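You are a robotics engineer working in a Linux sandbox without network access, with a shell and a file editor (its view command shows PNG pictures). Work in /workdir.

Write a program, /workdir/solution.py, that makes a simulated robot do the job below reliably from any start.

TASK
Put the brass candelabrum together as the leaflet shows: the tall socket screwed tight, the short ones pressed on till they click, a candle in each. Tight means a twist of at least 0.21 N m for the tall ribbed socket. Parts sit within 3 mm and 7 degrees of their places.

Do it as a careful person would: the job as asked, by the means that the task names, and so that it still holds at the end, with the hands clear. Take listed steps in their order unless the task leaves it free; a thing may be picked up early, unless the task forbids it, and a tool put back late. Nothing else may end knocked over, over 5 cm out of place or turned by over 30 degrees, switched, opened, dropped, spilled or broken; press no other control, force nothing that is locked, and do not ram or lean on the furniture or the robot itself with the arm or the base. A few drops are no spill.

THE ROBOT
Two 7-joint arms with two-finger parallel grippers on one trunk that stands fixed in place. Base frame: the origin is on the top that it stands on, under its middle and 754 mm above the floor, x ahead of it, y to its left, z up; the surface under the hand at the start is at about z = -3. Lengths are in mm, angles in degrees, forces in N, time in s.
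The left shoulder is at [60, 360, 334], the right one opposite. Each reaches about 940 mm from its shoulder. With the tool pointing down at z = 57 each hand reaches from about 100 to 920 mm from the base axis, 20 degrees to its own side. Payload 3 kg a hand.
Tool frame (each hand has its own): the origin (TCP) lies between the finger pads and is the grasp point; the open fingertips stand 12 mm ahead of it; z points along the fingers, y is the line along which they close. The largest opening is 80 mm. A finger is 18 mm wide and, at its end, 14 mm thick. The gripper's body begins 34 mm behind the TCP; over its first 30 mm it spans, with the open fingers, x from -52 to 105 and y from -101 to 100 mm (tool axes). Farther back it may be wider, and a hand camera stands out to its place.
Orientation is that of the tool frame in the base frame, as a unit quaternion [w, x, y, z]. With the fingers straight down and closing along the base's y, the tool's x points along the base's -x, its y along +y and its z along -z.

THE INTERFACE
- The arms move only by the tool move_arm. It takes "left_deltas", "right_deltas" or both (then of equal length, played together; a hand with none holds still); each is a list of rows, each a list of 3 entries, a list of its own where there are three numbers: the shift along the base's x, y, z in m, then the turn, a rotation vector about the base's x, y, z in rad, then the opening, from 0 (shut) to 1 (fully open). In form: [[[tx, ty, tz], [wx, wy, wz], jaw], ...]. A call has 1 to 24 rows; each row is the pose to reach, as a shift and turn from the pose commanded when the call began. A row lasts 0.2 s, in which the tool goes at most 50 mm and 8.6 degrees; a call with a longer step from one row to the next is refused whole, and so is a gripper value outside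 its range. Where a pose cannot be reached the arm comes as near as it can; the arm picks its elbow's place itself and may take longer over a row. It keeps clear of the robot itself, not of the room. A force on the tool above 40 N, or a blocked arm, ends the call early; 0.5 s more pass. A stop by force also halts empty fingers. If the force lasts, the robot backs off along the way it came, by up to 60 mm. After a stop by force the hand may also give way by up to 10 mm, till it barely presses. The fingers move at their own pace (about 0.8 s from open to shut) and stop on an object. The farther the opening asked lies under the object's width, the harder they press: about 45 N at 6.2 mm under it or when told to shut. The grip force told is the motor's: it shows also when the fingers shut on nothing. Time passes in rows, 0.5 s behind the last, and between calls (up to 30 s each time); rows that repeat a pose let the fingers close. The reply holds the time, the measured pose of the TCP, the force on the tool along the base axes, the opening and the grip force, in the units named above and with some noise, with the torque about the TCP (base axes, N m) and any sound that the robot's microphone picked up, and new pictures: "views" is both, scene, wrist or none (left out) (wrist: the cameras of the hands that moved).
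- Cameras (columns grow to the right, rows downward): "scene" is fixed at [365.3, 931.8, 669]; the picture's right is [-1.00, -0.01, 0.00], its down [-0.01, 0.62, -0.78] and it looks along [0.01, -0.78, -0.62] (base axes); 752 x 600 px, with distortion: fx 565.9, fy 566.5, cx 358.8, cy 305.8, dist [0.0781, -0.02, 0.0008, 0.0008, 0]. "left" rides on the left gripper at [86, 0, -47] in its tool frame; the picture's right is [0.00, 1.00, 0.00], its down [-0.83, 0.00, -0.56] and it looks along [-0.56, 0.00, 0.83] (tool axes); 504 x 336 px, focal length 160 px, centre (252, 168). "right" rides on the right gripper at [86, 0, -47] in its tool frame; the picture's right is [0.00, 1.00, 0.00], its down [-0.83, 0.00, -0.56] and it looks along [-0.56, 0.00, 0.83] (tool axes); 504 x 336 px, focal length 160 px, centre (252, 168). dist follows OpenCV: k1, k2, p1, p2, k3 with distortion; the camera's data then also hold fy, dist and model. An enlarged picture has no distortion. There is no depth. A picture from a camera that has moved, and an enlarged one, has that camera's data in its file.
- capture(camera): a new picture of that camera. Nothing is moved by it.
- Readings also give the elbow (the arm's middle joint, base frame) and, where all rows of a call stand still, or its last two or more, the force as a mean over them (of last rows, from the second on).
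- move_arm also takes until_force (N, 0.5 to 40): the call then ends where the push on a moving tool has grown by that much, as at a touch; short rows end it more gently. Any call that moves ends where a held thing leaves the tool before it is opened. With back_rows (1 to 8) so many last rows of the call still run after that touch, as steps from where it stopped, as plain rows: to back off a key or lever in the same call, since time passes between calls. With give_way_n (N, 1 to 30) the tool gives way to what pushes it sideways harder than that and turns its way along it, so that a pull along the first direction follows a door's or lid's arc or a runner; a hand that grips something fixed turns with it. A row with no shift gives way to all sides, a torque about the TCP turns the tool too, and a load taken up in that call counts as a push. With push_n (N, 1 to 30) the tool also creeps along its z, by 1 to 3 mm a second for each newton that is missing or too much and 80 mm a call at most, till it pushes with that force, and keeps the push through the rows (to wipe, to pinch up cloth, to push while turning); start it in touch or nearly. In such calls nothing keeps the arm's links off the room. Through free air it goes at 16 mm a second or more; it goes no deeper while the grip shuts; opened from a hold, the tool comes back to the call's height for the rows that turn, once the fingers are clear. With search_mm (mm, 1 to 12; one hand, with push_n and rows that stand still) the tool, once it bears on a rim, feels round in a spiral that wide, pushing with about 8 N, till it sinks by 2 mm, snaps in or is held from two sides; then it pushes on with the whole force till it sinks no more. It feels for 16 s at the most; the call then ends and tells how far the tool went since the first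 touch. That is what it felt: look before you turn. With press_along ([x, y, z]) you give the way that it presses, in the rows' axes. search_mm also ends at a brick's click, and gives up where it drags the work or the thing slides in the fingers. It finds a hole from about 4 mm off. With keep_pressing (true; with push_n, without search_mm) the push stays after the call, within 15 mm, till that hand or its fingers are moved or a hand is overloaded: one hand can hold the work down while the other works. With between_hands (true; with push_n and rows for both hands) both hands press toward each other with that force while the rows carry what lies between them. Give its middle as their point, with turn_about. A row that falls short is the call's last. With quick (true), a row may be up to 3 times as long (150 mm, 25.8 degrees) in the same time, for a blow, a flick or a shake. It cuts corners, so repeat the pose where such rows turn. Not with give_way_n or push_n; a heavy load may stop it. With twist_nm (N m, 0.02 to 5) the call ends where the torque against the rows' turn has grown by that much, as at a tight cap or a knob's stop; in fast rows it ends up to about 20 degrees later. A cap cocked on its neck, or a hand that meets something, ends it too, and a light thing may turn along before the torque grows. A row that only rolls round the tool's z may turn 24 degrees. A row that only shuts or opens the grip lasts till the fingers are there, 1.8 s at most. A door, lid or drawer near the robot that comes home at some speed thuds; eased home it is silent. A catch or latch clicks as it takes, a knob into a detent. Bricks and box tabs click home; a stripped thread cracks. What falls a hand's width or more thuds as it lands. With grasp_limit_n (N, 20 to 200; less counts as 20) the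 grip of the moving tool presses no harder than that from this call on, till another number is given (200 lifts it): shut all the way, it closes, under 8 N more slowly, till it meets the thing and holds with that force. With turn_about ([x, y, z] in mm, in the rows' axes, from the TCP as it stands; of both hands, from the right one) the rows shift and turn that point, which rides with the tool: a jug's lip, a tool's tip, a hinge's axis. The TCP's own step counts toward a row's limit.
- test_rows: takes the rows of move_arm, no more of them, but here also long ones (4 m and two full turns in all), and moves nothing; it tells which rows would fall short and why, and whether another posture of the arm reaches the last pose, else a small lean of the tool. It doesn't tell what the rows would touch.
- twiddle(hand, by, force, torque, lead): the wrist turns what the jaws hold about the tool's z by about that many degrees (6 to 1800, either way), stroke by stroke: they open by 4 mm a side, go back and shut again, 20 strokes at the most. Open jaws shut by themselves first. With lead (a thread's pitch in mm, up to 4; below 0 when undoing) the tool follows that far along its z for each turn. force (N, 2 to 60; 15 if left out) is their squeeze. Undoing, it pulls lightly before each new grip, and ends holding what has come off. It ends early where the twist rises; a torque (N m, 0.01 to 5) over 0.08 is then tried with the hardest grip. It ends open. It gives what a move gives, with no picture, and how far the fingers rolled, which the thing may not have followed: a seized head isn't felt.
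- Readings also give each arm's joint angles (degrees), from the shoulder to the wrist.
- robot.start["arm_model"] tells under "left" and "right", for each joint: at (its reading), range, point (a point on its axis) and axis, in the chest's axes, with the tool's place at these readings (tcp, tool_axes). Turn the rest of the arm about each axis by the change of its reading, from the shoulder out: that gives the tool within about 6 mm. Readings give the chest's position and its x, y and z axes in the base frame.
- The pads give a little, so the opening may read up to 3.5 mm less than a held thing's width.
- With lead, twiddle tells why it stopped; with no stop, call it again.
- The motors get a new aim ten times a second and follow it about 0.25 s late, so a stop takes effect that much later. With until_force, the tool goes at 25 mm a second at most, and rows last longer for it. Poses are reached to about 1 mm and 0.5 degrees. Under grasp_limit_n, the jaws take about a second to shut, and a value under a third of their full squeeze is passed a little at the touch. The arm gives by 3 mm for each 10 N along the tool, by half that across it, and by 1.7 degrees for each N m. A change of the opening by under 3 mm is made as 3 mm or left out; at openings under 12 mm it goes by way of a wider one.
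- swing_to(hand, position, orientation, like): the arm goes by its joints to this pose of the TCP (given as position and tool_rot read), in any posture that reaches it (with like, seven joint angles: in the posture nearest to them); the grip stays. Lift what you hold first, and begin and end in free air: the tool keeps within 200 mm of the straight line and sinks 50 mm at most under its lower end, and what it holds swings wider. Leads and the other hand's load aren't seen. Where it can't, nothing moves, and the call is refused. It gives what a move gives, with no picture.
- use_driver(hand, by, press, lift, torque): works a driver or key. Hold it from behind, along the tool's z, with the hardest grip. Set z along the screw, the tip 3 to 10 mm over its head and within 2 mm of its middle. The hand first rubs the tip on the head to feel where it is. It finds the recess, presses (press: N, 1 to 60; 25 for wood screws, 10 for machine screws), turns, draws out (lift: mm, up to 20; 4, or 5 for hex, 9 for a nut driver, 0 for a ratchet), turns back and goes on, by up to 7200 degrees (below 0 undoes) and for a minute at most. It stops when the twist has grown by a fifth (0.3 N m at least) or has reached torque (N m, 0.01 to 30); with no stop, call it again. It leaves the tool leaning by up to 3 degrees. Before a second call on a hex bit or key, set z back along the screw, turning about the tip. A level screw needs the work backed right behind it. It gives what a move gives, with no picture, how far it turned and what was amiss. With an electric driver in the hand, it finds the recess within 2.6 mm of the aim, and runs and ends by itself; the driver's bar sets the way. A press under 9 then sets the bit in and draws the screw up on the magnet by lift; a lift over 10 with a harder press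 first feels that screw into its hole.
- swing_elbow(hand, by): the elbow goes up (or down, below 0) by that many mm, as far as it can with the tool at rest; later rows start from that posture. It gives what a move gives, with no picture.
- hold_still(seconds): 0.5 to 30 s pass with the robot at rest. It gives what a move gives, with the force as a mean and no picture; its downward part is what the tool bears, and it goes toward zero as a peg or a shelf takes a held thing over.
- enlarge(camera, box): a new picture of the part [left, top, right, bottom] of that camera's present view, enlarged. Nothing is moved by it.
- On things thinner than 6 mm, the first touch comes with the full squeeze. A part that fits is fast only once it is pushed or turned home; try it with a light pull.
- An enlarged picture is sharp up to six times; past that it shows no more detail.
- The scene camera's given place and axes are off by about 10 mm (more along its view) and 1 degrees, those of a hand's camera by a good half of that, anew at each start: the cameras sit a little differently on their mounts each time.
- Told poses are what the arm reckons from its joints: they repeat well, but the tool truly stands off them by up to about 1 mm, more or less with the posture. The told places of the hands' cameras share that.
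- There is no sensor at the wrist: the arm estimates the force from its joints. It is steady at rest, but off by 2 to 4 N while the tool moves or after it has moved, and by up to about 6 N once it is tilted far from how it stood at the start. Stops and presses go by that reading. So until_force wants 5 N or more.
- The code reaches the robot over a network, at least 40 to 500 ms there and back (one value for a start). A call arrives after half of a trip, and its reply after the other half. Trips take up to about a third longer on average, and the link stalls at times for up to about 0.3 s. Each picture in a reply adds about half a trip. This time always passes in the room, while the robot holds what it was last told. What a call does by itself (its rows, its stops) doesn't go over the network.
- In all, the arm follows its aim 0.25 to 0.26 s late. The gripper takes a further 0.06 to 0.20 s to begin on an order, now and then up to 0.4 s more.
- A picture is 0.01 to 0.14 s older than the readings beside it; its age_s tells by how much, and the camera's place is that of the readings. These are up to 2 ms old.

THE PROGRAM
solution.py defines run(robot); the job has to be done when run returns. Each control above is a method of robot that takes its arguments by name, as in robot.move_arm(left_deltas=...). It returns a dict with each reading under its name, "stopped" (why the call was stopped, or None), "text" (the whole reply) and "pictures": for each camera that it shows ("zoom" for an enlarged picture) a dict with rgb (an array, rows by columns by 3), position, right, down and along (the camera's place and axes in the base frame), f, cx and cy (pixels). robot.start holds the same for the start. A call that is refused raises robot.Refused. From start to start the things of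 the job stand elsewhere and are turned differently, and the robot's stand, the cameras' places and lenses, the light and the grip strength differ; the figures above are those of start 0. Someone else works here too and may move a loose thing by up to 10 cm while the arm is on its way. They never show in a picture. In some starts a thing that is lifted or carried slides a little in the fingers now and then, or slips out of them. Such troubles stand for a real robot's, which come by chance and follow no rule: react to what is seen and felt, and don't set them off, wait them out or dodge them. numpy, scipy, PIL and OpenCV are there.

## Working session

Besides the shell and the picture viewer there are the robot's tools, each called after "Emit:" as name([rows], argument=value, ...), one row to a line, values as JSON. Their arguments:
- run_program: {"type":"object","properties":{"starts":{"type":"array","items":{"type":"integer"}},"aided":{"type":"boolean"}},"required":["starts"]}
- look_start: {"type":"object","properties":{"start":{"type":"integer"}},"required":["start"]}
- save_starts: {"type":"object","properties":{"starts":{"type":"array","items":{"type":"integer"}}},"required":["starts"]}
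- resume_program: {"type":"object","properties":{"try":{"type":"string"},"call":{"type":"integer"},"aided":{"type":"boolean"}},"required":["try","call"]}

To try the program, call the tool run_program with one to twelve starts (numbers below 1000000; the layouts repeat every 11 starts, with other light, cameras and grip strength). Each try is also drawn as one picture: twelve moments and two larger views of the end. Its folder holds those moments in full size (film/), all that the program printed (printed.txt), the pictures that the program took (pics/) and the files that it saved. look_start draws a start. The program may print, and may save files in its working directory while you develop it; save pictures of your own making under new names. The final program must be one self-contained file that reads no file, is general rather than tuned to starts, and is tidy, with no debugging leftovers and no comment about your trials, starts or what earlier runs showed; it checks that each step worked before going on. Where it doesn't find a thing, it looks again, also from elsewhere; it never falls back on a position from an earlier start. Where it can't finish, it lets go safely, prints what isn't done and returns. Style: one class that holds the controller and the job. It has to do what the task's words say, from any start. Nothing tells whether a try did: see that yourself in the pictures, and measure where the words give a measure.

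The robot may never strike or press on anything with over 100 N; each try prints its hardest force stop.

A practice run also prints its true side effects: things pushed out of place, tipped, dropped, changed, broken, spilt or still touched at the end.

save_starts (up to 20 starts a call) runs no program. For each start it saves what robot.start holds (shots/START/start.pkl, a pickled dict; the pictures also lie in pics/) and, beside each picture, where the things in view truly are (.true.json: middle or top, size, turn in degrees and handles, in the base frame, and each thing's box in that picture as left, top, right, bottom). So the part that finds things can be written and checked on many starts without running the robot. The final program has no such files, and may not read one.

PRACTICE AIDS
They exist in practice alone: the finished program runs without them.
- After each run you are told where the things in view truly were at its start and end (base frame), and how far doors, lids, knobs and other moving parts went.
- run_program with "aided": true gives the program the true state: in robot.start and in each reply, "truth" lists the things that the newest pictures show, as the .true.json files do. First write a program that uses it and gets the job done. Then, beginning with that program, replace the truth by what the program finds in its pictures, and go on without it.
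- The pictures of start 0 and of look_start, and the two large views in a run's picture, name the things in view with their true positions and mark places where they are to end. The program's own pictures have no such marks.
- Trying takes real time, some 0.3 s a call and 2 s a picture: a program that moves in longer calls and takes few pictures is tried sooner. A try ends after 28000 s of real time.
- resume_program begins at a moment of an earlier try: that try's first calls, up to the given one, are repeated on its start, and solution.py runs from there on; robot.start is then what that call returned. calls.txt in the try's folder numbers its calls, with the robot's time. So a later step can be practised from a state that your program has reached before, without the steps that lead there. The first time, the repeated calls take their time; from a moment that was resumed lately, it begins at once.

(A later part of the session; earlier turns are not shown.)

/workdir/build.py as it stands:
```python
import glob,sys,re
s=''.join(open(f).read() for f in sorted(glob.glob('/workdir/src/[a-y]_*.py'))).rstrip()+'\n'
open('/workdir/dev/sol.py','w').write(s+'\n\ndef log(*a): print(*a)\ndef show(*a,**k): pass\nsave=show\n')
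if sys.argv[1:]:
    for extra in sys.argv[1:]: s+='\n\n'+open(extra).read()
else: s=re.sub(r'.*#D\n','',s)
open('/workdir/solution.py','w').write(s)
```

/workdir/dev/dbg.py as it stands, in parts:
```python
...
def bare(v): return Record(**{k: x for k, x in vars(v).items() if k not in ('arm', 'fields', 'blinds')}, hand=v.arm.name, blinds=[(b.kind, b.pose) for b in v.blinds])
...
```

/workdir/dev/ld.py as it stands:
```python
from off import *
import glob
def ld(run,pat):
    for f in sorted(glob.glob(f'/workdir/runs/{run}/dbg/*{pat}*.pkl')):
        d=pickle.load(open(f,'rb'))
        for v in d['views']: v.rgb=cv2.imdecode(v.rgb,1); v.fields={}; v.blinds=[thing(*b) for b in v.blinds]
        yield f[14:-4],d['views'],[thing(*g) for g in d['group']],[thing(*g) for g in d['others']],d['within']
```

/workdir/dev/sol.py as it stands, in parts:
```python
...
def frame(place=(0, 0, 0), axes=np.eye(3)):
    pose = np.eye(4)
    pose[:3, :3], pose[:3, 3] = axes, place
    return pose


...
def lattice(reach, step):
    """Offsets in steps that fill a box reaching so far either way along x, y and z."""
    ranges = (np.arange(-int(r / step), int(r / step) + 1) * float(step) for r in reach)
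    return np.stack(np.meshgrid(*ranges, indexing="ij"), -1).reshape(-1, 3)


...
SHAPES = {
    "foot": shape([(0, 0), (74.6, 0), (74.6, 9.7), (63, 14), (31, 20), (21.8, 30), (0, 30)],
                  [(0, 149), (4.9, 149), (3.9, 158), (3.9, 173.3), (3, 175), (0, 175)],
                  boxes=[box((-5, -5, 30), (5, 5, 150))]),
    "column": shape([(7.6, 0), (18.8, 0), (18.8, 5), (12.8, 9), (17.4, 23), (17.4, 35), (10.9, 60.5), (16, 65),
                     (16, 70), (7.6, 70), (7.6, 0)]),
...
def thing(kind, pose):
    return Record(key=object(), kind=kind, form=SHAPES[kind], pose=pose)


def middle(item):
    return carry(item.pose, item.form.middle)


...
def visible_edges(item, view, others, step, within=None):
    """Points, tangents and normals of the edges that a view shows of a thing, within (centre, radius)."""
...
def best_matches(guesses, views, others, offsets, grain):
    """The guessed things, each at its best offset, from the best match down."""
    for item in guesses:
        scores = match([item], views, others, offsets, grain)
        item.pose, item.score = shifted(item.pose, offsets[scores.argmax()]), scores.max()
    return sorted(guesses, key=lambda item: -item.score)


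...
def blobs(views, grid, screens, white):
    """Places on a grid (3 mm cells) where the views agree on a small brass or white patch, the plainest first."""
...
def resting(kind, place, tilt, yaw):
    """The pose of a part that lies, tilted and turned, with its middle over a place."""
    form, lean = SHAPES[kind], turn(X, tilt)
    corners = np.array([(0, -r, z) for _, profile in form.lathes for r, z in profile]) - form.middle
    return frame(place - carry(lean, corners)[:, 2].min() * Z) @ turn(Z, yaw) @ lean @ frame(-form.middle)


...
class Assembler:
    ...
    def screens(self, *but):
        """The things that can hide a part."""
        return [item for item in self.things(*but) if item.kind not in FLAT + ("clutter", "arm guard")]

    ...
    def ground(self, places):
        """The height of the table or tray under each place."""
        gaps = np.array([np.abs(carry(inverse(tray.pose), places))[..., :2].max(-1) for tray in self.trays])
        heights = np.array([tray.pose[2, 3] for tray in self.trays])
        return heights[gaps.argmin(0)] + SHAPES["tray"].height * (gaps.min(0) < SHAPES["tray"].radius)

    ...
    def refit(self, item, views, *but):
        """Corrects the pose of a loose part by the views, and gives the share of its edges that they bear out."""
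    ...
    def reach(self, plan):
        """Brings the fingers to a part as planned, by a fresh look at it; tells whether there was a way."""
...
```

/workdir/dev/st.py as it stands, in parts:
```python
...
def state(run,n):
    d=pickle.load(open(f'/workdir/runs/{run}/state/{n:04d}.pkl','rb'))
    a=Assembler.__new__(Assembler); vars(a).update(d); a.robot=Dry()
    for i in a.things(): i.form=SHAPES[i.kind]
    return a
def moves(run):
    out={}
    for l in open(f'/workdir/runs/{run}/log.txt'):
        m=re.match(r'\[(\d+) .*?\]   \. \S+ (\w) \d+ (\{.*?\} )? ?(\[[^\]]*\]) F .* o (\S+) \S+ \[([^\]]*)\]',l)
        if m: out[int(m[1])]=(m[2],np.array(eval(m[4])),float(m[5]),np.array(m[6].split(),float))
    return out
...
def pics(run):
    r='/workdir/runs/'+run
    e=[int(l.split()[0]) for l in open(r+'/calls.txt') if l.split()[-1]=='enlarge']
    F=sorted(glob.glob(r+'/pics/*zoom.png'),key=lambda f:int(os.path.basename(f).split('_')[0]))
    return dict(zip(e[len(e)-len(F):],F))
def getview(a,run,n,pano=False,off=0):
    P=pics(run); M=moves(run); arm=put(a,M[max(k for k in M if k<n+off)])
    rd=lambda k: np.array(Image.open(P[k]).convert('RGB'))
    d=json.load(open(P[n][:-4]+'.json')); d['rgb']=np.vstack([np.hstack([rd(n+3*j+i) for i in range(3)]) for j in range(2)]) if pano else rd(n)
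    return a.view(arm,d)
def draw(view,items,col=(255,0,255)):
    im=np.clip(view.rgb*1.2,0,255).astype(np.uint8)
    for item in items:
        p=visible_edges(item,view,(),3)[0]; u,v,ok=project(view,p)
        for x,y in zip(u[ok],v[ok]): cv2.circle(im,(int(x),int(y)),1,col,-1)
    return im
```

```bash
cd /workdir && cat src/k_job.py
```

```text
    # --------------------------------------------------------------------------------- job

    def fetch(self, seat):
        """Gets a part into a hand so that it can be set onto the seat, and gives that arm."""
        kind, targets = seat.kind, seat.targets
        for _ in range(10):
            for plain, place in product(([kind], []), WORK_AREA[0] + lattice((1, 2, 0), 1)[::2] * (150, 230, 0)):
                if not any(item.kind == kind for item in self.loose):
                    self.review(place, (200, 200, 0), plain=plain)
            items = [item for item in self.loose if item.kind == kind]
            items = [item for item in items if is_on(item, seat)] or items
            if not items:
                raise LookupError(f"no {kind} is in sight")
            for variants in (1, 25):
                direct = self.plans(items, targets, 0.7 * np.arange(len(targets)), PARTS[kind].lean, variants)
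                plan = self.take(plan for plan in direct if plan.cost < 16)
                if not plan:
                    plans = self.plans(items, *self.stopovers(kind, targets), variants=variants)
                    plans += [plan for plan in direct if plan.cost >= 16]
                    plan = self.take(sorted(plans, key=lambda plan: plan.cost))
                if any(plan is each for each in direct):
                    return plan.arm
                if plan:
                    self.set_down(plan.arm, plan.goals)
                    break
            else:
                others, item = self.in_the_way(items)
                if not (others and self.clear_away(others, [middle(item)]) or self.drag(items)):
                    self.forget(*items)
                    raise RuntimeError(f"no {kind} can be grasped")
        raise RuntimeError(f"the {kind} cannot be got into the hand the right way round")

    def clear_away(self, items, avoid=()):
        """Moves one of the parts to a free spot, away from the places to avoid; tells whether it could."""
        items = [item for item in items if item.kind == items[0].kind]
        plan = self.take(self.plans(items, *self.stopovers(items[0].kind, avoid=avoid), variants=5))
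        if plan:
            self.set_down(plan.arm, plan.goals)
        return bool(plan)

    def aim(self, arm, seat):
        """Brings the held part just over its seat, by what the camera shows of both; gives the pose to lower it to."""
        near = tip_of(seat) - 10 * Z, 32
        target, first = self.bring(arm, seat.targets, tip_of(seat))
        views = [first] + self.glances(arm, near[0], 80)
        self.measure_grip(arm)
        for view, aside in product(views, (-1.5, 1.5)):
            view.blinds.append(thing(seat.kind, view.tool @ frame(aside * Y + X) @ arm.grip))
        group = [thing(item.kind, item.pose) for item in self.built]
        guide = group[self.built.index(seat.guide)]
        score = fit(group, views, (), (5, 2), (3, 3, 1), within=near)
        log("aim %.2f" % score, (guide.pose - seat.guide.pose)[:3, 3])  #D
        score = max(score, fit([guide], views, group, (1.5, 1), (1, 1, 0.5), within=(tip_of(seat), 20)))
        shift = (guide.pose - seat.guide.pose)[:3, 3]
        log("aim %.2f" % score, shift)  #D
        show("aim " + seat.kind, views, group, (), near)  #D
        if score < 0.4:
            raise RuntimeError(f"the place for the {seat.kind} is not where it was")
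        return shifted(target, shift)

    def insert(self, arm, seat):
        """Lowers the held part onto its seat; a socket stops a little higher, where its thread or catch begins."""
        for attempt in range(3):
            target = self.aim(arm, seat)
            tool, depth = target @ inverse(arm.grip), tip_of(seat)[2] - target[2, 3]
            for over, step in ((7, 3), (3, 1)):
                self.glide(arm, shifted(tool, (depth + over) * Z), step)
            log("off", twist_between(tool, arm.pose) * np.repeat((1, 57.3), 3))  #D
            if self.glide(arm, shifted(tool, -Z), 2, until_force=7) and 12 < apart(arm.pose, tool) < depth - 35:
                self.glide(arm, shifted(tool, -Z), 2, until_force=7)
            log("end", twist_between(tool, arm.pose) * np.repeat((1, 57.3), 3))  #D
            deep = tool[2, 3] + max(4, depth - (2.5 if "socket" in seat.kind else 35))
            if (attempt or seat.kind == "arm") and arm.pose[2, 3] > deep:
                self.feel_in(arm)
            if arm.pose[2, 3] < deep:
                return
        raise RuntimeError(f"the {seat.kind} does not go onto its seat")

    def feel_in(self, arm):
        """Works a part that bears on a rim or a corner into its place."""
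        down = dict(push_n=8, press_along=DOWN)
        self.play(arm, [arm.pose] * 4, search_mm=4, **down)
        if arm.held.kind == "arm":
            part = arm.pose @ arm.grip
            self.play(arm, [part @ turn(Z, 6 * np.sin(i * np.pi / 12)) @ inverse(arm.grip) for i in range(24)], **down)

    def screw(self, seat, item):
        """Screws a socket down till it bears more than the twist asked for; gives the arm that did it."""
        plan = next(filter(self.reach, self.plans([item], seat.targets, lean=0)), None)
        if not plan:
            raise RuntimeError("the tall socket cannot be reached on its seat")
        arm, hold, seat.caught = plan.arm, plan.arm.pose[:3, 3] - 3 * Z, True
        for _ in range(10):
            reply = self.read(self.robot.twiddle(hand=arm.name, by=540, force=12, torque=1.2 * TIGHT, lead=PITCH))
            arm.jaw = arm.opening
            self.glide(arm, pointing(hold, heading(-arm.pose[:3, 0]), 0), 2)
            if reply["stopped"] and self.borne_twist(arm) > 1.1 * TIGHT:
                return arm
        raise RuntimeError("the tall socket does not get tight")

    def borne_twist(self, arm):
        """Turns the socket slowly on by a few degrees, and gives the twist that this took."""
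        self.set_jaw(arm, 0)
        twists = [arm.torque[2]]
        for _ in range(6):
            self.play(arm, [arm.pose @ turn(Z, 1)] * 3)
            twists.append(arm.torque[2])
        self.free_fingers(arm)
        log("twists", np.array(twists), arm.torque[2])  #D
        return np.mean(twists[-3:]) - (twists[0] + arm.torque[2]) / 2

    def free_fingers(self, arm):
        """Opens the fingers; a pad that clings to the socket holds them back, and gives in to a light, steady pull."""
        self.set_jaw(arm, arm.opening + 10)
        for _ in range(60):
            if arm.opening < arm.jaw - 1:
                self.play(arm, [arm.pose] * 6, push_n=12, press_along=Z.tolist())

    def press(self, seat, item):
        """Presses on a socket's rim, harder and harder, till it clicks and is home; gives the arm that did it."""
        plans = self.touches(item, carry(item.pose, item.form.height * Z), (0, -6, 6, -12, 12), 0 * Z)
        plan = next(filter(self.reach, sorted(plans, key=lambda plan: plan.cost + abs(plan.way.lean))), None)
        if not plan:
            raise RuntimeError("the short socket cannot be reached on its seat")
        arm, least = plan.arm, 30 if seat.caught else 22
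        self.glide(arm, frame(arm.pose[:3, 3] - 3 * Z, plan.tool[:3, :3]), 0.7, until_force=5)
        for force in (10, 14, 18, 22, 26, 30, 30, 30):
            self.play(arm, [arm.pose] * 6, push_n=force, press_along=DOWN)
            if seat.caught and force >= least:
                break
        else:
            self.glide(arm, shifted(arm.pose, -4 * Z), 0.3, until_force=5)
        self.play(arm, [arm.pose] * 6, push_n=3, press_along=DOWN)
        self.glide(arm, shifted(arm.pose, 20 * Z), 5)
        if not seat.caught:
            raise RuntimeError("the short socket does not click")
        return arm

    def occupant(self, seat, views, others):
        """The part as the views show it on a seat, or stuck on its way there, with its score."""
        yaws = (0, -4, 4) if seat.kind == "arm" else (0,)
        guesses = [thing(seat.kind, shifted(seat.pose, rise * Z) @ turn(Z, yaw))
                   for rise in np.arange(0, seat.depth + 4, 4) for yaw in yaws]
        for guess in guesses:
            guess.score = fit([guess], views, others, (4, 3, 2, 1), (2, 2, 1.5), (4, 4, 3))
        best = max(guesses, key=lambda guess: guess.score + 0.03 * (apart(guess.pose, seat.pose) < 3))
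        log("check", seat.kind, "%.2f" % best.score, twist_between(seat.pose, best.pose) * np.repeat((1, 57.3), 3))  #D
        show("check " + seat.kind, views, [best], others)  #D
        return best

    def inspect(self, seat, arm=None):
        """Looks whether a seat holds its part, first with this arm from where it is; one that sits amiss is loose."""
        there = [item for item in self.loose if is_on(item, seat)]
        self.built += [seat] * (seat not in self.built)
        sight = middle(seat), 2 * seat.form.half.max() + 50
        seen, sits = [], False
        for views in chain([self.glances(arm, *sight)] if arm else [], self.close_ups(*sight)):
            part = self.occupant(seat, views, self.screens(seat, *there))
            if part.score > 0.47:
                seen.append(part)
                level = angle_between(part.pose[:3, 2], Z) < (3.5 if "socket" in seat.kind else 6)
                sits = level and apart(part.pose, seat.pose) < 6 and abs(part.pose[2, 3] - seat.pose[2, 3]) < 3
            if sits:
                break
        self.loose = [item for item in self.loose if item not in there]
        if sits and (seat.fast or "socket" not in seat.kind):
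            return True
        self.built.remove(seat)
        self.loose += sorted(seen, key=lambda part: part.score)[-1:]
        seat.caught, seat.fast = seat.caught and bool(seen), False
        return False

    def add(self, seat):
        """Sets a part onto a seat, fastens it if it is a socket, and looks whether it sits."""
        save(self, seat.kind)  #D
        if not all([self.inspect(other) for other in seat.after]):
            raise RuntimeError(f"a {seat.after[0].kind} has moved from its place")
        seat.pose = seat.guide.pose @ seat.offset
        seat.targets = [shifted(seat.pose, short * Z) for short in np.arange(0, np.clip(seat.depth - 35, 1, 60), 5)]
        there = [item for item in self.loose if is_on(item, seat)]
        seat.caught = seat.caught and bool(there) and "socket" in seat.kind
        if not seat.caught:
            arm, self.seat = self.fetch(seat), seat
            self.insert(arm, seat)
            there = [self.let_go(arm)]
        if "socket" in seat.kind:
            self.seat = seat
            arm, seat.fast = (self.screw if seat.kind == "tall socket" else self.press)(seat, there[0]), True
        sits, self.seat = self.inspect(seat, arm), None
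        if not sits:
            raise RuntimeError(f"the {seat.kind} does not sit in its place")

    def fill(self, seats):
        for seat in seats:
            if seat not in self.built:
                self.add(seat)

    def recover(self, place):
        """Empties the hands after a mishap at a place, and looks anew: there, and all over if a part is missing."""
        if self.seat and self.seat not in self.built:
            self.built.append(self.seat)  # its part may have landed on it
        self.draw_back()
        if np.linalg.norm((place - self.foot.pose[:3, 3])[:2]) < 180:
            self.find_foot()
        self.empty_hands()
        if self.seat:
            self.inspect(self.seat)
            self.seat = None
        self.review(place)
        if self.missing():
            self.review(*WORK_AREA, [view for arm in self.arms for view in self.overlook(arm, STATIONS)], ())

    def persist(self, step, *arguments):
        """Does a step of the job, and after a mishap again, for as long as the job gets on."""
        failures, place = [], None
        while True:
            try:
                if place is not None:
                    self.recover(place)
                    place = None
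                return step(*arguments)
            except (RuntimeError, self.robot.Refused):
                log("TROUBLE", sys.exc_info()[1])  #D
                save(self, "trouble")  #D
                failures.append(len(self.built))
                if failures.count(failures[-1]) == TRIES:
                    raise
                self.tried.append(min(self.arms, key=lambda arm: arm.resting).pose)
                place = self.tried[-1][:3, 3] if place is None else place

    def move_work(self, pose):
        """Notes a new pose of the foot, with all that is on it."""
        motion = pose @ inverse(self.foot.pose)
        for item in self.built + [item for item in self.loose if self.seat and is_on(item, self.seat)]:
            item.pose = motion @ item.pose

    def find_foot(self):
        """Looks whether the work still stands where it did, and finds it anew if not."""
        foot = thing("foot", self.foot.pose)
        views = self.look_around(middle(foot), 300)
        best_matches([foot], views, (), lattice((130, 130, 0), 4), 4)
        score = fit([foot], views, (), (6, 3, 1.5), (4, 4, 0.5))
        log("foot %.2f" % score, (foot.pose - self.foot.pose)[:3, 3])  #D
        if score > 0.35 and apart(foot.pose, self.foot.pose) > 3:
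            self.move_work(foot.pose)
            branch = next((item for item in self.built if item.kind == "arm" and item is not self.seat), None)
            if branch:
                yaws = np.arange(-44, 45)
                scores = [match([thing("arm", branch.pose @ turn(Z, yaw))], views, (), Z[None] * 0, 2) for yaw in yaws]
                self.move_work(foot.pose @ turn(Z, yaws[np.argmax(scores)]))
            else:
                self.find_square()

    def find_square(self):
        """Finds how the foot's square stem is turned, from close by."""
        arm, near, yaws = self.arms[0], (carry(self.foot.pose, 148 * Z), 30), []
        for side in (-30, 0, 30, 60):
            tool = pointing((0, 0, 0), side, 0)
            if self.travel(arm, shifted(tool, near[0] - carry(tool, np.array((25, 0, 70))))):
                views = [self.look(arm, near[0], 50)]
                guesses = [thing("foot", frame(self.foot.pose[:3, 3]) @ turn(Z, yaw)) for yaw in range(0, 90, 10)]
                for guess in guesses:
                    guess.score = fit([guess], views, (), (3, 1, 0.6, 0.6), (2, 2, 1), (0, 0, 8), near)
                best = max(guesses, key=lambda guess: guess.score)
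                if best.score < 0.5:
                    raise RuntimeError("the foot is not where it was")
                yaws.append(heading(best.pose[:3, 0]))
                show("square", views, [best], (), near)  #D
        log("square", np.array(yaws))  #D
        if not yaws:
            raise RuntimeError("the foot's stem cannot be looked at")
        mean = np.angle(np.exp(4j * np.radians(yaws)).sum(), deg=True) / 4
        self.foot.pose = frame(self.foot.pose[:3, 3]) @ turn(Z, mean + np.median((yaws - mean + 45) % 90 - 45))

    def find_pegs(self, branches):
        """Finds how the arms have come to lie within their play on the stem."""
        views = sum(islice(self.close_ups(middle(branches[0]), 260), 2), [])
        for branch in branches:
            guesses = [thing("arm", branch.pose @ turn(Z, yaw)) for yaw in (0, -2, 2, -4, 4)]
            others = [item for item in self.built if item is not branch]
            best = max(guesses, key=lambda guess: fit([guess], views, others, (3, 2, 1), (2, 2, 1), (0, 0, 2)))
            log("pegs", twist_between(branch.pose, best.pose) * np.repeat((1, 57.3), 3))  #D
            branch.pose = frame(branch.pose[:3, 3], best.pose[:3, :3])
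        show("pegs", views, branches, self.built)  #D

    def make_room(self):
        """Moves away the parts that could no longer be grasped once the arms are on."""
        crown = [thing("arm", self.foot.pose @ frame(z * Z) @ turn(Z, yaw)) for z, yaw in ((100, 0), (116, 90))]
        crown += [thing(kind, branch.pose @ frame((x, 0, 18))) for branch in crown for x in (-100, 100)
                  for kind in ("pan", "short socket")]
        done = [item for item in self.loose if item.kind == "arm"]
        for _ in range(len(self.loose) + 3):
            for item in [item for item in self.loose if item not in done][:1]:
                done.append(item)
                ignore = [item] if np.linalg.norm((item.pose - self.foot.pose)[:2, 3]) < 230 else self.loose
                self.built += crown
                cost = min(self.stances(arm, item.kind, [item.pose], grips(item.kind), ignore)[1].min()
                           for arm in self.arms)
                del self.built[-len(crown):]
                if cost > 15:  #D
                    log("make room", item.kind, middle(item), cost)  #D
                if cost > 15 and not self.clear_away([item]) and ignore != [item]:
                    self.drag([item])

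    def build(self):
        """The steps of the leaflet, in its order."""
        stack = (("column", 30, 0), ("arm", 100, 0), ("arm", 116, 90), ("ball", 132, 0), ("pan", 162, 0),
                 ("tall socket", 165, 0))
        stem = [make_seat(kind, self.foot, frame(z * Z) @ turn(Z, yaw), 175 - z) for kind, z, yaw in stack]
        pans = [make_seat("pan", branch, frame((x, 0, 16)), 13.5) for branch in stem[1:3] for x in (-100, 100)]
        sockets = [make_seat("short socket", pan.guide, shifted(pan.offset, 3 * Z), 10.5, [pan]) for pan in pans]
        candles = [make_seat("candle", cup, frame((cup.form.height - CUP) * Z), CUP) for cup in sockets + stem[-1:]]
        candles[0].after = sockets  # the jolt of one click can tip a socket that clicked before
        self.persist(self.find_square)
        self.persist(self.fill, stem[:1])
        self.persist(self.make_room)
        self.persist(self.fill, stem)
        self.persist(self.find_pegs, stem[1:3])
        self.persist(self.fill, pans + sockets + candles)
        for candle in candles:
            self.persist(self.inspect, candle)
        self.persist(self.fill, candles)

    def run(self):
        try:
            self.survey()
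            self.build()
        except (RuntimeError, LookupError, self.robot.Refused) as trouble:
            log(traceback.format_exc())  #D
            done = [item.kind for item in self.built if item is not self.seat]
            left = [f"{part.count - done.count(kind)} x {kind}" for kind, part in PARTS.items()
                    if done.count(kind) < part.count]
            print(f"Not finished: {trouble}. Not in place: {', '.join(left) or 'nothing that is known'}.")
        for step in [self.draw_back, self.empty_hands] + [partial(self.rest, arm) for arm in self.arms]:
            with suppress(RuntimeError, self.robot.Refused):
                step()


def run(robot):
    return guarded(lambda: Assembler(Spy(robot)).run())  #D
    Assembler(robot).run()
```

```bash
cd /workdir && cat src/c_vision.py
```

```text
# ------------------------------------------------------------------------------------ vision
# A view is a picture with its camera's pose, its lens and the hand that stands in its way.

OPPONENT = np.array([(0.35, 0, 1), (0.45, 0.8, -1), (0.2, -0.8, 0)], np.float32)
SAMPLES = np.linspace(-1, 1, 33)
NARROWING = np.linspace(0.3, 0, 7)


def project(view, points):
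    """Column and row of each point, and whether it falls into the picture."""
    local = (points - view.pose[:3, 3]) @ view.pose[:3, :3]
    scale = view.f / np.maximum(local[..., 2], 1.0)
    u, v = view.cx - 0.5 + local[..., 0] * scale, view.cy - 0.5 + local[..., 1] * scale
    rows, columns = view.rgb.shape[:2]
    return u, v, (local[..., 2] > 20) & (u > 1) & (u < columns - 2) & (v > 1) & (v < rows - 2)


def colours(view, points):
    u, v, _ = project(view, points)
    maps = (m.reshape(len(m), -1).astype(np.float32) for m in (u, v))
    found = cv2.remap(view.rgb, *maps, cv2.INTER_LINEAR, borderMode=cv2.BORDER_REPLICATE)
    return found.reshape(points.shape).astype(np.float32)


def visible_edges(item, view, others, step, within=None):
    """Points, tangents and normals of the edges that a view shows of a thing, within (centre, radius)."""
    eye = view.pose[:3, 3]
    points, tangents = edges(item.form, carry(inverse(item.pose), eye), step)
    points, tangents = carry(item.pose, points), tangents @ item.pose[:3, :3].T
    keep = project(view, points)[2]
    if within is not None:
        keep &= np.linalg.norm(points - within[0], axis=1) < within[1]
    keep[keep] = ~hidden(points[keep], eye, [item] + [o for o in list(others) + view.blinds if o is not item])
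    return points[keep], tangents[keep], unit(np.cross(points[keep] - eye, tangents[keep]))


def edge_field(view, shrink):
    """The steps in a shrunk picture as complex numbers: their strength and twice their direction."""
    if shrink not in view.fields:
        small = cv2.resize(view.rgb, None, fx=1 / shrink, fy=1 / shrink, interpolation=cv2.INTER_AREA) @ OPPONENT
        squared = ((cv2.Scharr(small, -1, 1, 0) + 1j * cv2.Scharr(small, -1, 0, 1)) ** 2).sum(2) / 256
        faint = (0.06 * (small[..., 0] + 15)) ** 2 + 9 * np.percentile(np.abs(squared), 20)
        view.fields[shrink] = np.pad(squared / (np.abs(squared) + faint), (0, 1)).astype(np.complex64)
    return view.fields[shrink]


def match(group, views, others, offsets, grain):
    """For each offset of a group of things, how well its edges run along steps about grain mm wide."""
    total, count = np.zeros(len(offsets)), 10
    for item, view in product(group, views):
        step = max(2 * grain, np.linalg.norm(item.form.half) / 20)
        points, _, normals = visible_edges(item, view, others, step)
        if len(points):
            shrink = max(1, round(grain * view.f / np.mean((points - view.pose[:3, 3]) @ view.pose[:3, 2])))
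            across = np.exp(-2j * np.arctan2(normals @ view.pose[:3, 1], normals @ view.pose[:3, 0]))
            for some in np.array_split(np.arange(len(offsets)), 1 + len(offsets) * len(points) // 100000):
                u, v, inside = project(view, points + offsets[some, None])
                rows, columns = ((w * inside / shrink).astype(int) for w in (v + 0.5, u + 0.5))
                total[some] += (edge_field(view, shrink)[rows, columns] * inside @ across).real
            count += len(points)
    return total / count


def best_matches(guesses, views, others, offsets, grain):
    """The guessed things, each at its best offset, from the best match down."""
    for item in guesses:
        scores = match([item], views, others, offsets, grain)
        item.pose, item.score = shifted(item.pose, offsets[scores.argmax()]), scores.max()
    return sorted(guesses, key=lambda item: -item.score)


def scan_edges(item, view, others, reach, within=None):
    """Looks across each visible edge of a thing for steps in the picture, up to reach mm either way.

    Gives the edge points, their normals and pixel sizes, and the offsets and strengths of the steps.
    """
    eye = view.pose[:3, 3]
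    focus, size = within or (middle(item), np.linalg.norm(item.form.half))
    step = max(3.5 * np.linalg.norm(focus - eye) / view.f, min(size / 22, 2.5))
    points, tangents, normals = visible_edges(item, view, others, step, within)
    if len(points) < 6:
        return None
    pixel = (points - eye) @ view.pose[:3, 2] / view.f
    offsets = np.maximum(1.15 * reach, 9 * pixel)[:, None] * SAMPLES
    across = points[:, None] + offsets[..., None] * normals[:, None]
    slide = (1.5 * pixel[:, None] * tangents)[:, None]
    shades = sum(colours(view, across + k * slide) for k in (-1, 0, 1)) @ OPPONENT / 3
    change = np.linalg.norm(shades[:, 4:] + shades[:, 3:-1] - shades[:, 1:-3] - shades[:, :-4], axis=2) / 2
    faint = np.hypot(0.04 * (shades[..., 0].mean(1, keepdims=True) + 15), 3 * np.percentile(change, 20))
    left, here, right = change[:, :-2], change[:, 1:-1], change[:, 2:]
    strength = np.where((here >= left) & (here > right), here ** 3 / (here ** 3 + faint ** 3), 0)
    fraction = np.clip((right - left) / np.maximum(2 * (2 * here - left - right), 1e-6), -0.5, 0.5)
    places = offsets[:, 3:-3] + fraction * (offsets[:, 1:2] - offsets[:, :1])
    best = np.argsort(-strength, axis=1)[:, :4]
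    return Record(points=points, normals=normals, pixel=pixel, places=np.take_along_axis(places, best, 1),
                  strength=np.take_along_axis(strength, best, 1))


def joined(scans):
    return Record(**{key: np.concatenate([vars(scan)[key] for scan in scans]) for key in vars(scans[0])})


def slopes(scan, origin):
    """How far each edge point moves along its normal for a twist about origin."""
    return np.c_[scan.normals, np.cross(scan.points - origin, scan.normals)]


def support(scan, moved=0.0, width=None):
    """For each edge point, how well a step in the picture bears it out (0 to 1)."""
    width = np.hypot(0.8 * scan.pixel, 0.25)[:, None] if width is None else width
    miss = (scan.places - np.asarray(moved)[..., None]) / width
    return (scan.strength * np.exp(-miss ** 2 / 2)).max(-1)


def settle(scan, jacobian, spread, change, drift, widths):
    """The change of the unknowns that lays the edges on the steps; drift + change is held within spread."""
    for width in widths:
        blur = np.hypot(np.hypot(0.7 * scan.pixel, 0.15), width)[:, None]
        miss = scan.places - (jacobian @ change)[:, None]
        weights = scan.strength * np.exp(-(miss / blur) ** 2 / 2)
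        weights /= (weights.sum(1, keepdims=True) + 0.15) * 4 * blur ** 2
        scaled = jacobian * spread
        normal = (scaled.T * weights.sum(1)) @ scaled + np.eye(len(spread))
        change = spread * np.linalg.solve(normal, scaled.T @ (weights * scan.places).sum(1) - drift / spread)
    return change


def fit(group, views, others=(), reach=(3.0, 1.0), shift=(5, 5, 5), tilt=(0, 0, 0), within=None):
    """Moves a group of things as one, so that its edges lie on those in the views.

    shift (mm) and tilt (degrees) are how far off it may be along and about the base axes.
    Returns the share of its edges that the pictures bear out.
    """
    spread = np.maximum(np.r_[shift, np.radians(tilt)], 1e-6)
    drift, score = np.zeros(6), 0.0
    for far in reach:
        scans = [scan_edges(item, view, list(others) + list(group), far, within) for item in group for view in views]
        scans = [scan for scan in scans if scan]
        if not scans:
            return 0.0
        scan, origin = joined(scans), middle(group[0]) if within is None else within[0]
        jacobian, change = slopes(scan, origin), np.zeros(6)
        if far == reach[0] and len(reach) > 1:
            grid = lattice(np.minimum(0.75 * far, 2 * spread[:3]), far / 4)
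            some = Record(**{key: value[::1 + len(jacobian) // 250] for key, value in vars(scan).items()})
            change[:3] = grid[np.argmax(support(some, grid @ some.normals.T, far / 6).mean(1)
                                        - 0.01 * np.sum((grid / spread[:3]) ** 2, axis=1))]
        change = settle(scan, jacobian, spread, change, drift, far * NARROWING)
        motion = nudged(frame(origin), change) @ frame(-origin)
        for item in group:
            item.pose = motion @ item.pose
        drift += change
        score = support(scan, jacobian @ change).mean()
    return score


def align(wide, near, things, reach):
    """Adjusts the cameras' mounts, the wide views and the standing things till all edges lie on the pictures'.

    near holds one view for each hand, which shows the edges of its fingers.
    """
    names = [view.arm.name for view in near]
    spread = [(4, 4, 4, 1, 1, 1)] * len(near) + [(0.3, 0.3, 0.3, 0.06, 0.06, 0.06)] * len(wide)
    spread = np.ravel(np.array(spread + [(8, 8, 5, 0.1, 0.1, 3)] * len(things)) * np.repeat((1, np.pi / 180), 3))
    drift = np.zeros_like(spread)
    for far in reach:
        scans, rows = [], []
        for v, view in enumerate(near + wide):
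            for t, item in enumerate(view.marks if v < len(near) else things, len(near + wide)):
                scan = scan_edges(item, view, things, far / 4 if v < len(near) else far)
                if scan:
                    row = np.zeros((len(scan.points), len(spread) // 6, 6))
                    camera = -(slopes(scan, view.pose[:3, 3]).reshape(-1, 2, 3) @ view.pose[:3, :3]).reshape(-1, 6)
                    row[:, names.index(view.arm.name)] = camera
                    if v >= len(near):
                        row[:, v], row[:, t] = camera, slopes(scan, item.pose[:3, 3])
                    scans.append(scan)
                    rows.append(row.reshape(len(row), -1))
        change = settle(joined(scans), np.vstack(rows), spread, 0 * drift, drift, far * NARROWING)
        drift += change
        twists = change.reshape(-1, 6)
        for view, twist in zip(near, twists):
            view.arm.mount = view.arm.mount @ nudged(np.eye(4), twist)
            view.pose = view.told @ view.arm.mount
        for view, twist in zip(wide, twists[len(near):]):
            view.pose = view.pose @ nudged(np.eye(4), twist + twists[names.index(view.arm.name)])
        for item, twist in zip(things, twists[len(near + wide):]):
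            item.pose = nudged(item.pose, twist)


def blobs(views, grid, screens, white):
    """Places on a grid (3 mm cells) where the views agree on a small brass or white patch, the plainest first."""
    total, count = np.zeros((2, *grid.shape[:2]))
    for view in views:
        seen = project(view, grid)[2]
        seen[seen] = ~hidden(grid[seen], view.pose[:3, 3], screens + view.blinds)
        red, green, blue = np.moveaxis(colours(view, grid), 2, 0)
        brass = (green - blue) / (green + blue + 25) - np.maximum((red - green) / (red + green + 10) - 0.25, 0)
        total += seen * (1.5 * blue / (blue + 120) if white else brass)
        count += seen
    tint = ndimage.gaussian_filter(total / np.maximum(count, 1), 2.5)
    tint /= np.maximum(ndimage.gaussian_filter(np.minimum(count, 1), 2.5), 0.7)
    tint -= ndimage.grey_opening(tint, 21)
    peaks = np.argwhere((tint == ndimage.maximum_filter(tint, 7)) & (tint > 0.04))
    return sorted(((tint[i, j], grid[i, j]) for i, j in peaks), key=lambda peak: -peak[0])
```

```bash
cd /workdir && cat src/e_job.py && cat dev/st.py && ls runs/055_start54/state && sed -n 150,200p runs/055_start54/calls.txt | cut -c1-120
```

```text
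# ------------------------------------------------------------------------------------- parts
# count: how many there are; rests: the tilts at which it can lie; holds: heights of the pads on its axis, each
# with the width that the fingers meet there; lean: how far the hand may lean from its axis while it is fitted.

PARTS = {
    "column": Record(count=1, rests=(0, 92.5, 180), holds=((69, 32), (29, 35)), lean=60),
    "arm": Record(count=2, rests=(0,), holds=((12.5, 32),), lean=15),
    "ball": Record(count=1, rests=(0, 54, 90, 180), holds=((15, 36),), lean=60),
    "pan": Record(count=5, rests=(0, 90, 180), holds=((11.5, 44), (12.7, 44), (13.8, 44), (-4.8, 44)), lean=35),
    "tall socket": Record(count=1, rests=(0, 90, 180), holds=((44, 30), (22, 33)), lean=60),
    "short socket": Record(count=4, rests=(0, 90, 180), holds=((30, 30), (23, 30)), lean=60),
    "candle": Record(count=5, rests=(0, 90), holds=((76, 21), (62, 21)), lean=60),
}
ROLLS = (24, 95, 136)  # a fallen arm can lie across an edge, on its side or on its pegs
LEANS = [0] + [side * lean for side in (1, -1) for lean in (15, 25, 35, 45, 52, 60, 75, 90, 105, 120, 135)]
PAD = frame(-3 * Z)  # the TCP, seen from the middle of the pads
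TIGHT = 0.21  # N m
PITCH = 1.25  # of the stem's thread
TRIES = 8
PLAY = 8  # the fingers open by so much more than a part's width
CUP = 24  # how deep a candle stands in its socket
DRAG = 35  # how far a part is slid out of a corner
DOWN = [0, 0, -1]
FLAT = ("table", "tray")
WORK_AREA = np.array((260, 90, 0)), (290, 600, 0)
CAMERA = frame((86, 0, -47), np.transpose([Y, (-0.8264, 0, -0.5631), (-0.5631, 0, 0.8264)]))
FOCUS, PICTURE = 160, np.array((504, 336))
STATIONS = [(420, 300, 350, -170, 0), (430, 380, 350, -10, 34), (330, 120, 350, 45, 18)]


def resting(kind, place, tilt, yaw):
    """The pose of a part that lies, tilted and turned, with its middle over a place."""
    form, lean = SHAPES[kind], turn(X, tilt)
    corners = np.array([(0, -r, z) for _, profile in form.lathes for r, z in profile]) - form.middle
    return frame(place - carry(lean, corners)[:, 2].min() * Z) @ turn(Z, yaw) @ lean @ frame(-form.middle)


def allowance(item):
    """What is added to a part's score: an arm's thin tubes show only faint edges, and a pan on edge fits any line."""
    return 0.1 * (item.kind == "arm") - 0.1 * (item.kind == "pan" and abs(item.pose[2, 2]) < 0.5)


@lru_cache(None)
def grips(kind, variant=0):
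    """The ways to hold a part: its pose in the tool's frame, the width between the fingers and the hand's lean.

    A skew grip lets a lying part swivel as it likes, so it serves only to carry it with the same side up.
    The variants are turned and shifted a little, for narrow spots.
    """
    form, ways = SHAPES[kind], []
    spin, tip, aside, up = np.random.default_rng(variant).uniform(-1, 1, 4) * (7.5, 6, 4.5, 3) * bool(variant)
    pad = PAD @ frame(min(form.radius - 13.5, 0) * Z)  # a thin part lies nearer to the fingertips
    yaws = (-25, 25) if kind == "arm" else (0,)  # held straight, an arm's end would cover the camera
    for (rank, (height, width)), lean, yaw in product(enumerate(PARTS[kind].holds), LEANS, yaws):
        tool = turn(Z, yaw + spin) @ pointing((aside, 0, height + up * min(abs(lean) / 35, 1)), 0, lean + tip) @ pad
        ways.append(Record(pose=inverse(tool), width=width, lean=abs(lean), skew=False, cost=rank / 2 + abs(lean) / 40))
    yaws = range(-75, 76, 15) if "socket" in kind else (0,) if kind in ("ball", "column") else ()
    for yaw, side, tilt in product(yaws, (0, 180), range(-45, 46, 15)):
        tool = frame(form.middle) @ turn(X, -90) @ pointing((4 + up / 3) * Z, yaw + side + spin, tilt + tip) @ PAD
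        width = min(4 * np.ceil(np.abs(tool[:3, 1]) @ form.half / 2), 80 - PLAY)
        ways.append(Record(pose=inverse(tool), width=width, lean=180, skew=True, cost=5 if yaw else 3))
    return [way for way in ways if (room(BODY_BALLS[:, :3], [thing(kind, way.pose)]) > BODY_BALLS[:, 3]).all()]


def make_seat(kind, guide, offset, depth, after=()):
    """The place of a part at an offset from its guide, which it first meets depth mm higher.

    after are the seats to look at before it is filled. A socket is caught once it can't simply be lifted off,
    and fast once it is tight or has clicked.
    """
    return Record(**vars(thing(kind, guide.pose @ offset)), guide=guide, offset=offset, depth=depth, after=after,
                  caught=False, fast=False)


def tip_of(seat):
    return carry(seat.pose, seat.depth * Z)


def is_on(item, seat):
    """Whether a part is on a seat, or stuck on its way there."""
    return item.kind == seat.kind and rod_distance(item.pose[:3, 3], seat.pose[:3, 3], tip_of(seat)) < 10


def spins(kind):
    """The turns that leave a part looking the same."""
    flips = [np.eye(4)] + [frame(SHAPES[kind].height * Z) @ turn(X, 180)] * (kind == "ball")
    return np.array([flip @ turn(Z, angle) for flip in flips for angle in range(0, 360, 180 if kind == "arm" else 15)])


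from ld import *
import re
class Dry:
    class Refused(Exception): pass
    def test_rows(s,**k): return {'text':''}
def state(run,n):
    d=pickle.load(open(f'/workdir/runs/{run}/state/{n:04d}.pkl','rb'))
    a=Assembler.__new__(Assembler); vars(a).update(d); a.robot=Dry()
    for i in a.things(): i.form=SHAPES[i.kind]
    return a
def moves(run):
    out={}
    for l in open(f'/workdir/runs/{run}/log.txt'):
        m=re.match(r'\[(\d+) .*?\]   \. \S+ (\w) \d+ (\{.*?\} )? ?(\[[^\]]*\]) F .* o (\S+) \S+ \[([^\]]*)\]',l)
        if m: out[int(m[1])]=(m[2],np.array(eval(m[4])),float(m[5]),np.array(m[6].split(),float))
    return out
def posed(a,mv):
    arm=a.arms[mv[0]=='r']; p=kinematics(arm.model,mv[3][None])[2][0]; p[:3,3]=mv[1]; return arm,p
def put(a,mv):
    arm,p=posed(a,mv); arm.pose=p; arm.joints=mv[3]; arm.opening=arm.jaw=mv[2]; return arm
import json
from PIL import Image
def pics(run):
    r='/workdir/runs/'+run
    e=[int(l.split()[0]) for l in open(r+'/calls.txt') if l.split()[-1]=='enlarge']
    F=sorted(glob.glob(r+'/pics/*zoom.png'),key=lambda f:int(os.path.basename(f).split('_')[0]))
    return dict(zip(e[len(e)-len(F):],F))
def getview(a,run,n,pano=False,off=0):
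    P=pics(run); M=moves(run); arm=put(a,M[max(k for k in M if k<n+off)])
    rd=lambda k: np.array(Image.open(P[k]).convert('RGB'))
    d=json.load(open(P[n][:-4]+'.json')); d['rgb']=np.vstack([np.hstack([rd(n+3*j+i) for i in range(3)]) for j in range(2)]) if pano else rd(n)
    return a.view(arm,d)
def draw(view,items,col=(255,0,255)):
    im=np.clip(view.rgb*1.2,0,255).astype(np.uint8)
    for item in items:
        p=visible_edges(item,view,(),3)[0]; u,v,ok=project(view,p)
        for x,y in zip(u[ok],v[ok]): cv2.circle(im,(int(x),int(y)),1,col,-1)
    return im
0155.pkl
0676.pkl
0824.pkl
150 200.3 s move_arm
151 201.7 s move_arm
152 203.4 s move_arm
153 205.2 s move_arm
154 208.4 s move_arm
155 210.0 s move_arm
156 211.1 s move_arm
157 211.5 s test_rows
158 212.7 s move_arm
159 212.7 s enlarge
160 212.8 s enlarge
161 212.9 s enlarge
162 213.0 s enlarge
163 213.1 s enlarge
164 213.2 s enlarge
165 213.4 s test_rows
166 217.4 s move_arm
167 217.4 s enlarge
168 217.5 s enlarge
169 217.6 s enlarge
170 217.7 s enlarge
171 217.8 s enlarge
172 217.9 s enlarge
173 218.1 s test_rows
174 223.5 s move_arm
175 225.9 s move_arm
176 225.9 s enlarge
177 226.0 s enlarge
178 226.1 s enlarge
179 226.2 s enlarge
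180 226.3 s enlarge
181 226.4 s enlarge
182 233.6 s test_rows
183 238.9 s move_arm
184 243.1 s move_arm
185 243.2 s test_rows
186 248.0 s move_arm
187 248.1 s test_rows
188 249.4 s move_arm
189 249.4 s enlarge
190 249.5 s test_rows
191 251.3 s move_arm
192 251.4 s enlarge
193 252.6 s move_arm
194 262.1 s test_rows
195 266.9 s move_arm
196 267.0 s test_rows
197 272.4 s move_arm
198 273.9 s move_arm
199 274.0 s enlarge
200 274.1 s enlarge
```

```bash
cd /workdir/dev && cd .. && python3 build.py dev/dbg.py >/dev/null && cd dev && cat > u1.py <<'E'
from st import *
run='055_start54'
a=state(run,155)
M=moves(run); print([ (k,M[k][1]) for k in M if 150<k<183])
print(sorted(pics(run))[-1:], [k for k in pics(run) if 150<k<200])
views=[getview(a,run,n,True) for n in (159,167,176)]
print([(i.kind,middle(i)) for i in a.loose+a.built])
pickle.dump([bare(v) for v in views],open('/tmp/v.pkl','wb'))
g=[thing('candle',resting('candle',np.array((250,-100,7.47)),0,0))]
b=best_matches(g,views,(),lattice((60,60,0),2),2)[0]; print(middle(b),b.score,a.refit(b,views),middle(b))
f=thing('candle',frame((345.68,-89.55,46.13))@frame(-SHAPES['candle'].middle))
for it in (b,f):
    print([ (len(visible_edges(it,v,a.screens(it),2)[0]),len(visible_edges(it,v,(),2)[0])) for v in views])
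cv2.imwrite('/tmp/a.jpg',np.vstack([draw(v,[b,f]) for v in views])[...,::-1])
centre=np.array((218,-93,0.)); reach=(170,170,0)
grid = centre + lattice(reach, 3).reshape(2 * (reach[0] // 3) + 1, -1, 3)
for h in (8,50,85):
    grid[..., 2] = a.ground(grid) + h
    print(h,[(round(t,2),p[:2]) for t,p in blobs(views,grid,a.screens(),True)])
E
python3 u1.py; cd .. ; python3 build.py
```

```text
[(151, array([ 286.3, -234. ,   89.3])), (152, array([ 286.6, -233.7,  129.6])), (153, array([ 286.6, -234. ,  189.8])), (154, array([230.8, -92.8, 189.4])), (155, array([230.9, -92.9, 189.5])), (156, array([230.8, -92.9, 210. ])), (158, array([241.6, -86.9, 175.7])), (166, array([220.2, -87.2, 176.6])), (174, array([ 235.9, -101.3,  173.9])), (175, array([ 231. , -105.3,  176.1]))]
[911] [159, 160, 161, 162, 163, 164, 167, 168, 169, 170, 171, 172, 176, 177, 178, 179, 180, 181, 189, 192, 199]
[('short socket', array([ 171.61, -248.71,   22.25])), ('ball', array([267.02, 515.17,  22.59])), ('pan', array([ 96.45, -64.97,  11.86])), ('pan', array([194.44, 362.61,  12.05])), ('short socket', array([ 187.12, -174.9 ,   22.4 ])), ('tall socket', array([271.68, -84.92,  23.52])), ('arm', array([440.96, 368.34,  22.08])), ('arm', array([380.9 , 383.53,  21.83])), ('short socket', array([  13.05, -172.41,   11.01])), ('pan', array([242.55, 451.11,   8.03])), ('short socket', array([ 233.88, -226.4 ,   21.22])), ('pan', array([309.45, 337.69,  10.7 ])), ('pan', array([320.65, 425.31,  10.05])), ('foot', array([261.94, 119.14,  84.67])), ('candle', array([322.32, -81.76,  57.64])), ('candle', array([ 309.66, -131.84,   58.01])), ('candle', array([ 297.19, -182.24,   57.22])), ('candle', array([ 271.94, -283.25,   57.7 ]))]Traceback (most recent call last):
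  File "/workdir/dev/u1.py", line 8, in <module>
    pickle.dump([bare(v) for v in views],open('/tmp/v.pkl','wb'))
                 ^^^^
NameError: name 'bare' is not defined
```

View /tmp/a.jpg

```text
The path /tmp/a.jpg does not exist. Please provide a valid path.
```

```bash
cd /workdir/dev && sed -i '/bare(v)/d' u1.py && python3 u1.py | tail -n +4
```

```text
[230.   -94.    57.47] 0.6194269236636349 0.5895742567595244 [229.95 -92.61  57.97]
[(135, 135), (135, 135), (135, 135)]
[(43, 64), (45, 133), (69, 133)]
8 [(np.float64(0.5), array([ 221., -261.])), (np.float64(0.44), array([ 236., -261.])), (np.float64(0.41), array([ 200., -222.])), (np.float64(0.33), array([ 305., -261.])), (np.float64(0.33), array([ 314., -225.])), (np.float64(0.31), array([ 308., -246.])), (np.float64(0.28), array([266., -51.])), (np.float64(0.27), array([ 287., -132.])), (np.float64(0.27), array([143.,  18.])), (np.float64(0.27), array([386., -90.])), (np.float64(0.26), array([ 323., -189.])), (np.float64(0.26), array([293., -57.])), (np.float64(0.25), array([  50., -129.])), (np.float64(0.23), array([ 344., -114.])), (np.float64(0.21), array([ 248., -159.])), (np.float64(0.17), array([  50., -261.])), (np.float64(0.17), array([224., -42.])), (np.float64(0.17), array([ 266., -210.])), (np.float64(0.14), array([ 359., -261.])), (np.float64(0.13), array([ 386., -189.])), (np.float64(0.13), array([227.,  -9.])), (np.float64(0.13), array([122., -24.])), (np.float64(0.12), array([143., -93.])), (np.float64(0.12), array([ 224., -135.])), (np.float64(0.1), array([ 173., -135.])), (np.float64(0.1), array([101., -75.])), (np.float64(0.09), array([80., 51.])), (np.float64(0.09), array([ 134., -261.])), (np.float64(0.09), array([ 149., -261.])), (np.float64(0.09), array([ 365., -177.])), (np.float64(0.08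), array([386., -30.])), (np.float64(0.07), array([ 371., -219.])), (np.float64(0.06), array([179., -18.])), (np.float64(0.05), array([  89., -135.])), (np.float64(0.05), array([320.,  72.])), (np.float64(0.05), array([ 137., -126.])), (np.float64(0.04), array([362.,  24.])), (np.float64(0.04), array([ 116., -174.])), (np.float64(0.04), array([ 65., -60.])), (np.float64(0.04), array([ 71., -75.])), (np.float64(0.04), array([  92., -237.]))]
50 [(np.float64(0.44), array([386.,  -9.])), (np.float64(0.41), array([ 386., -144.])), (np.float64(0.41), array([ 386., -111.])), (np.float64(0.36), array([ 356., -243.])), (np.float64(0.33), array([ 377., -210.])), (np.float64(0.31), array([ 302., -225.])), (np.float64(0.28), array([167.,  12.])), (np.float64(0.25), array([242.,  57.])), (np.float64(0.25), array([  56., -144.])), (np.float64(0.21), array([  92., -150.])), (np.float64(0.21), array([  50., -234.])), (np.float64(0.21), array([  68., -231.])), (np.float64(0.2), array([ 332., -114.])), (np.float64(0.19), array([ 254., -222.])), (np.float64(0.19), array([353., -66.])), (np.float64(0.19), array([227., -48.])), (np.float64(0.18), array([ 131., -195.])), (np.float64(0.18), array([ 50., -24.])), (np.float64(0.18), array([ 287., -183.])), (np.float64(0.18), array([230., -99.])), (np.float64(0.17), array([ 356., -105.])), (np.float64(0.17), array([314., -87.])), (np.float64(0.16), array([ 335., -180.])), (np.float64(0.15), array([ 191., -216.])), (np.float64(0.14), array([ 146., -165.])), (np.float64(0.14), array([ 161., -117.])), (np.float64(0.14), array([ 278., -261.])), (np.float64(0.12), array([ 299., -132.])), (np.float64(0.11), array([ 122., -261.])), (np.float64(0.11), array([116., -18.])), (np.float64(0.11), array([ 197., -117.])), (np.float64(0.1), array([263., -51.])),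 (np.float64(0.08), array([ 170., -261.])), (np.float64(0.07), array([ 224., -261.])), (np.float64(0.07), array([113.,  75.])), (np.float64(0.06), array([89., 27.])), (np.float64(0.05), array([ 236., -165.])), (np.float64(0.04), array([152., -63.]))]
85 [(np.float64(0.45), array([ 110., -261.])), (np.float64(0.32), array([ 350., -207.])), (np.float64(0.32), array([ 206., -225.])), (np.float64(0.31), array([ 287., -207.])), (np.float64(0.3), array([ 359., -234.])), (np.float64(0.29), array([  95., -183.])), (np.float64(0.25), array([368., -93.])), (np.float64(0.24), array([230., -96.])), (np.float64(0.23), array([ 299., -129.])), (np.float64(0.23), array([386., -39.])), (np.float64(0.21), array([314., -93.])), (np.float64(0.21), array([ 179., -174.])), (np.float64(0.21), array([215.,  -3.])), (np.float64(0.2), array([ 137., -171.])), (np.float64(0.18), array([ 386., -132.])), (np.float64(0.18), array([ 275., -261.])), (np.float64(0.18), array([326.,  75.])), (np.float64(0.17), array([ 329., -252.])), (np.float64(0.16), array([ 353., -162.])), (np.float64(0.14), array([263.,  33.])), (np.float64(0.12), array([149., -24.])), (np.float64(0.11), array([119., -99.])), (np.float64(0.1), array([227., -54.])), (np.float64(0.09), array([359.,  24.])), (np.float64(0.09), array([131.,  75.])), (np.float64(0.08), array([50., 45.])), (np.float64(0.08), array([254., -63.])), (np.float64(0.08), array([164.,  42.])), (np.float64(0.07), array([50., 75.])), (np.float64(0.07), array([329., -15.])), (np.float64(0.07), array([ 77., -96.])), (np.float64(0.06), array([ 215., -162.])), (np.float64(0.06), array([101.,  39.])), (np.float64(0.06), array([ 92., -42.])), (np.float64(0.06), array([71., 39.])), (np.float64(0.05), array([170., -93.]))]
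```

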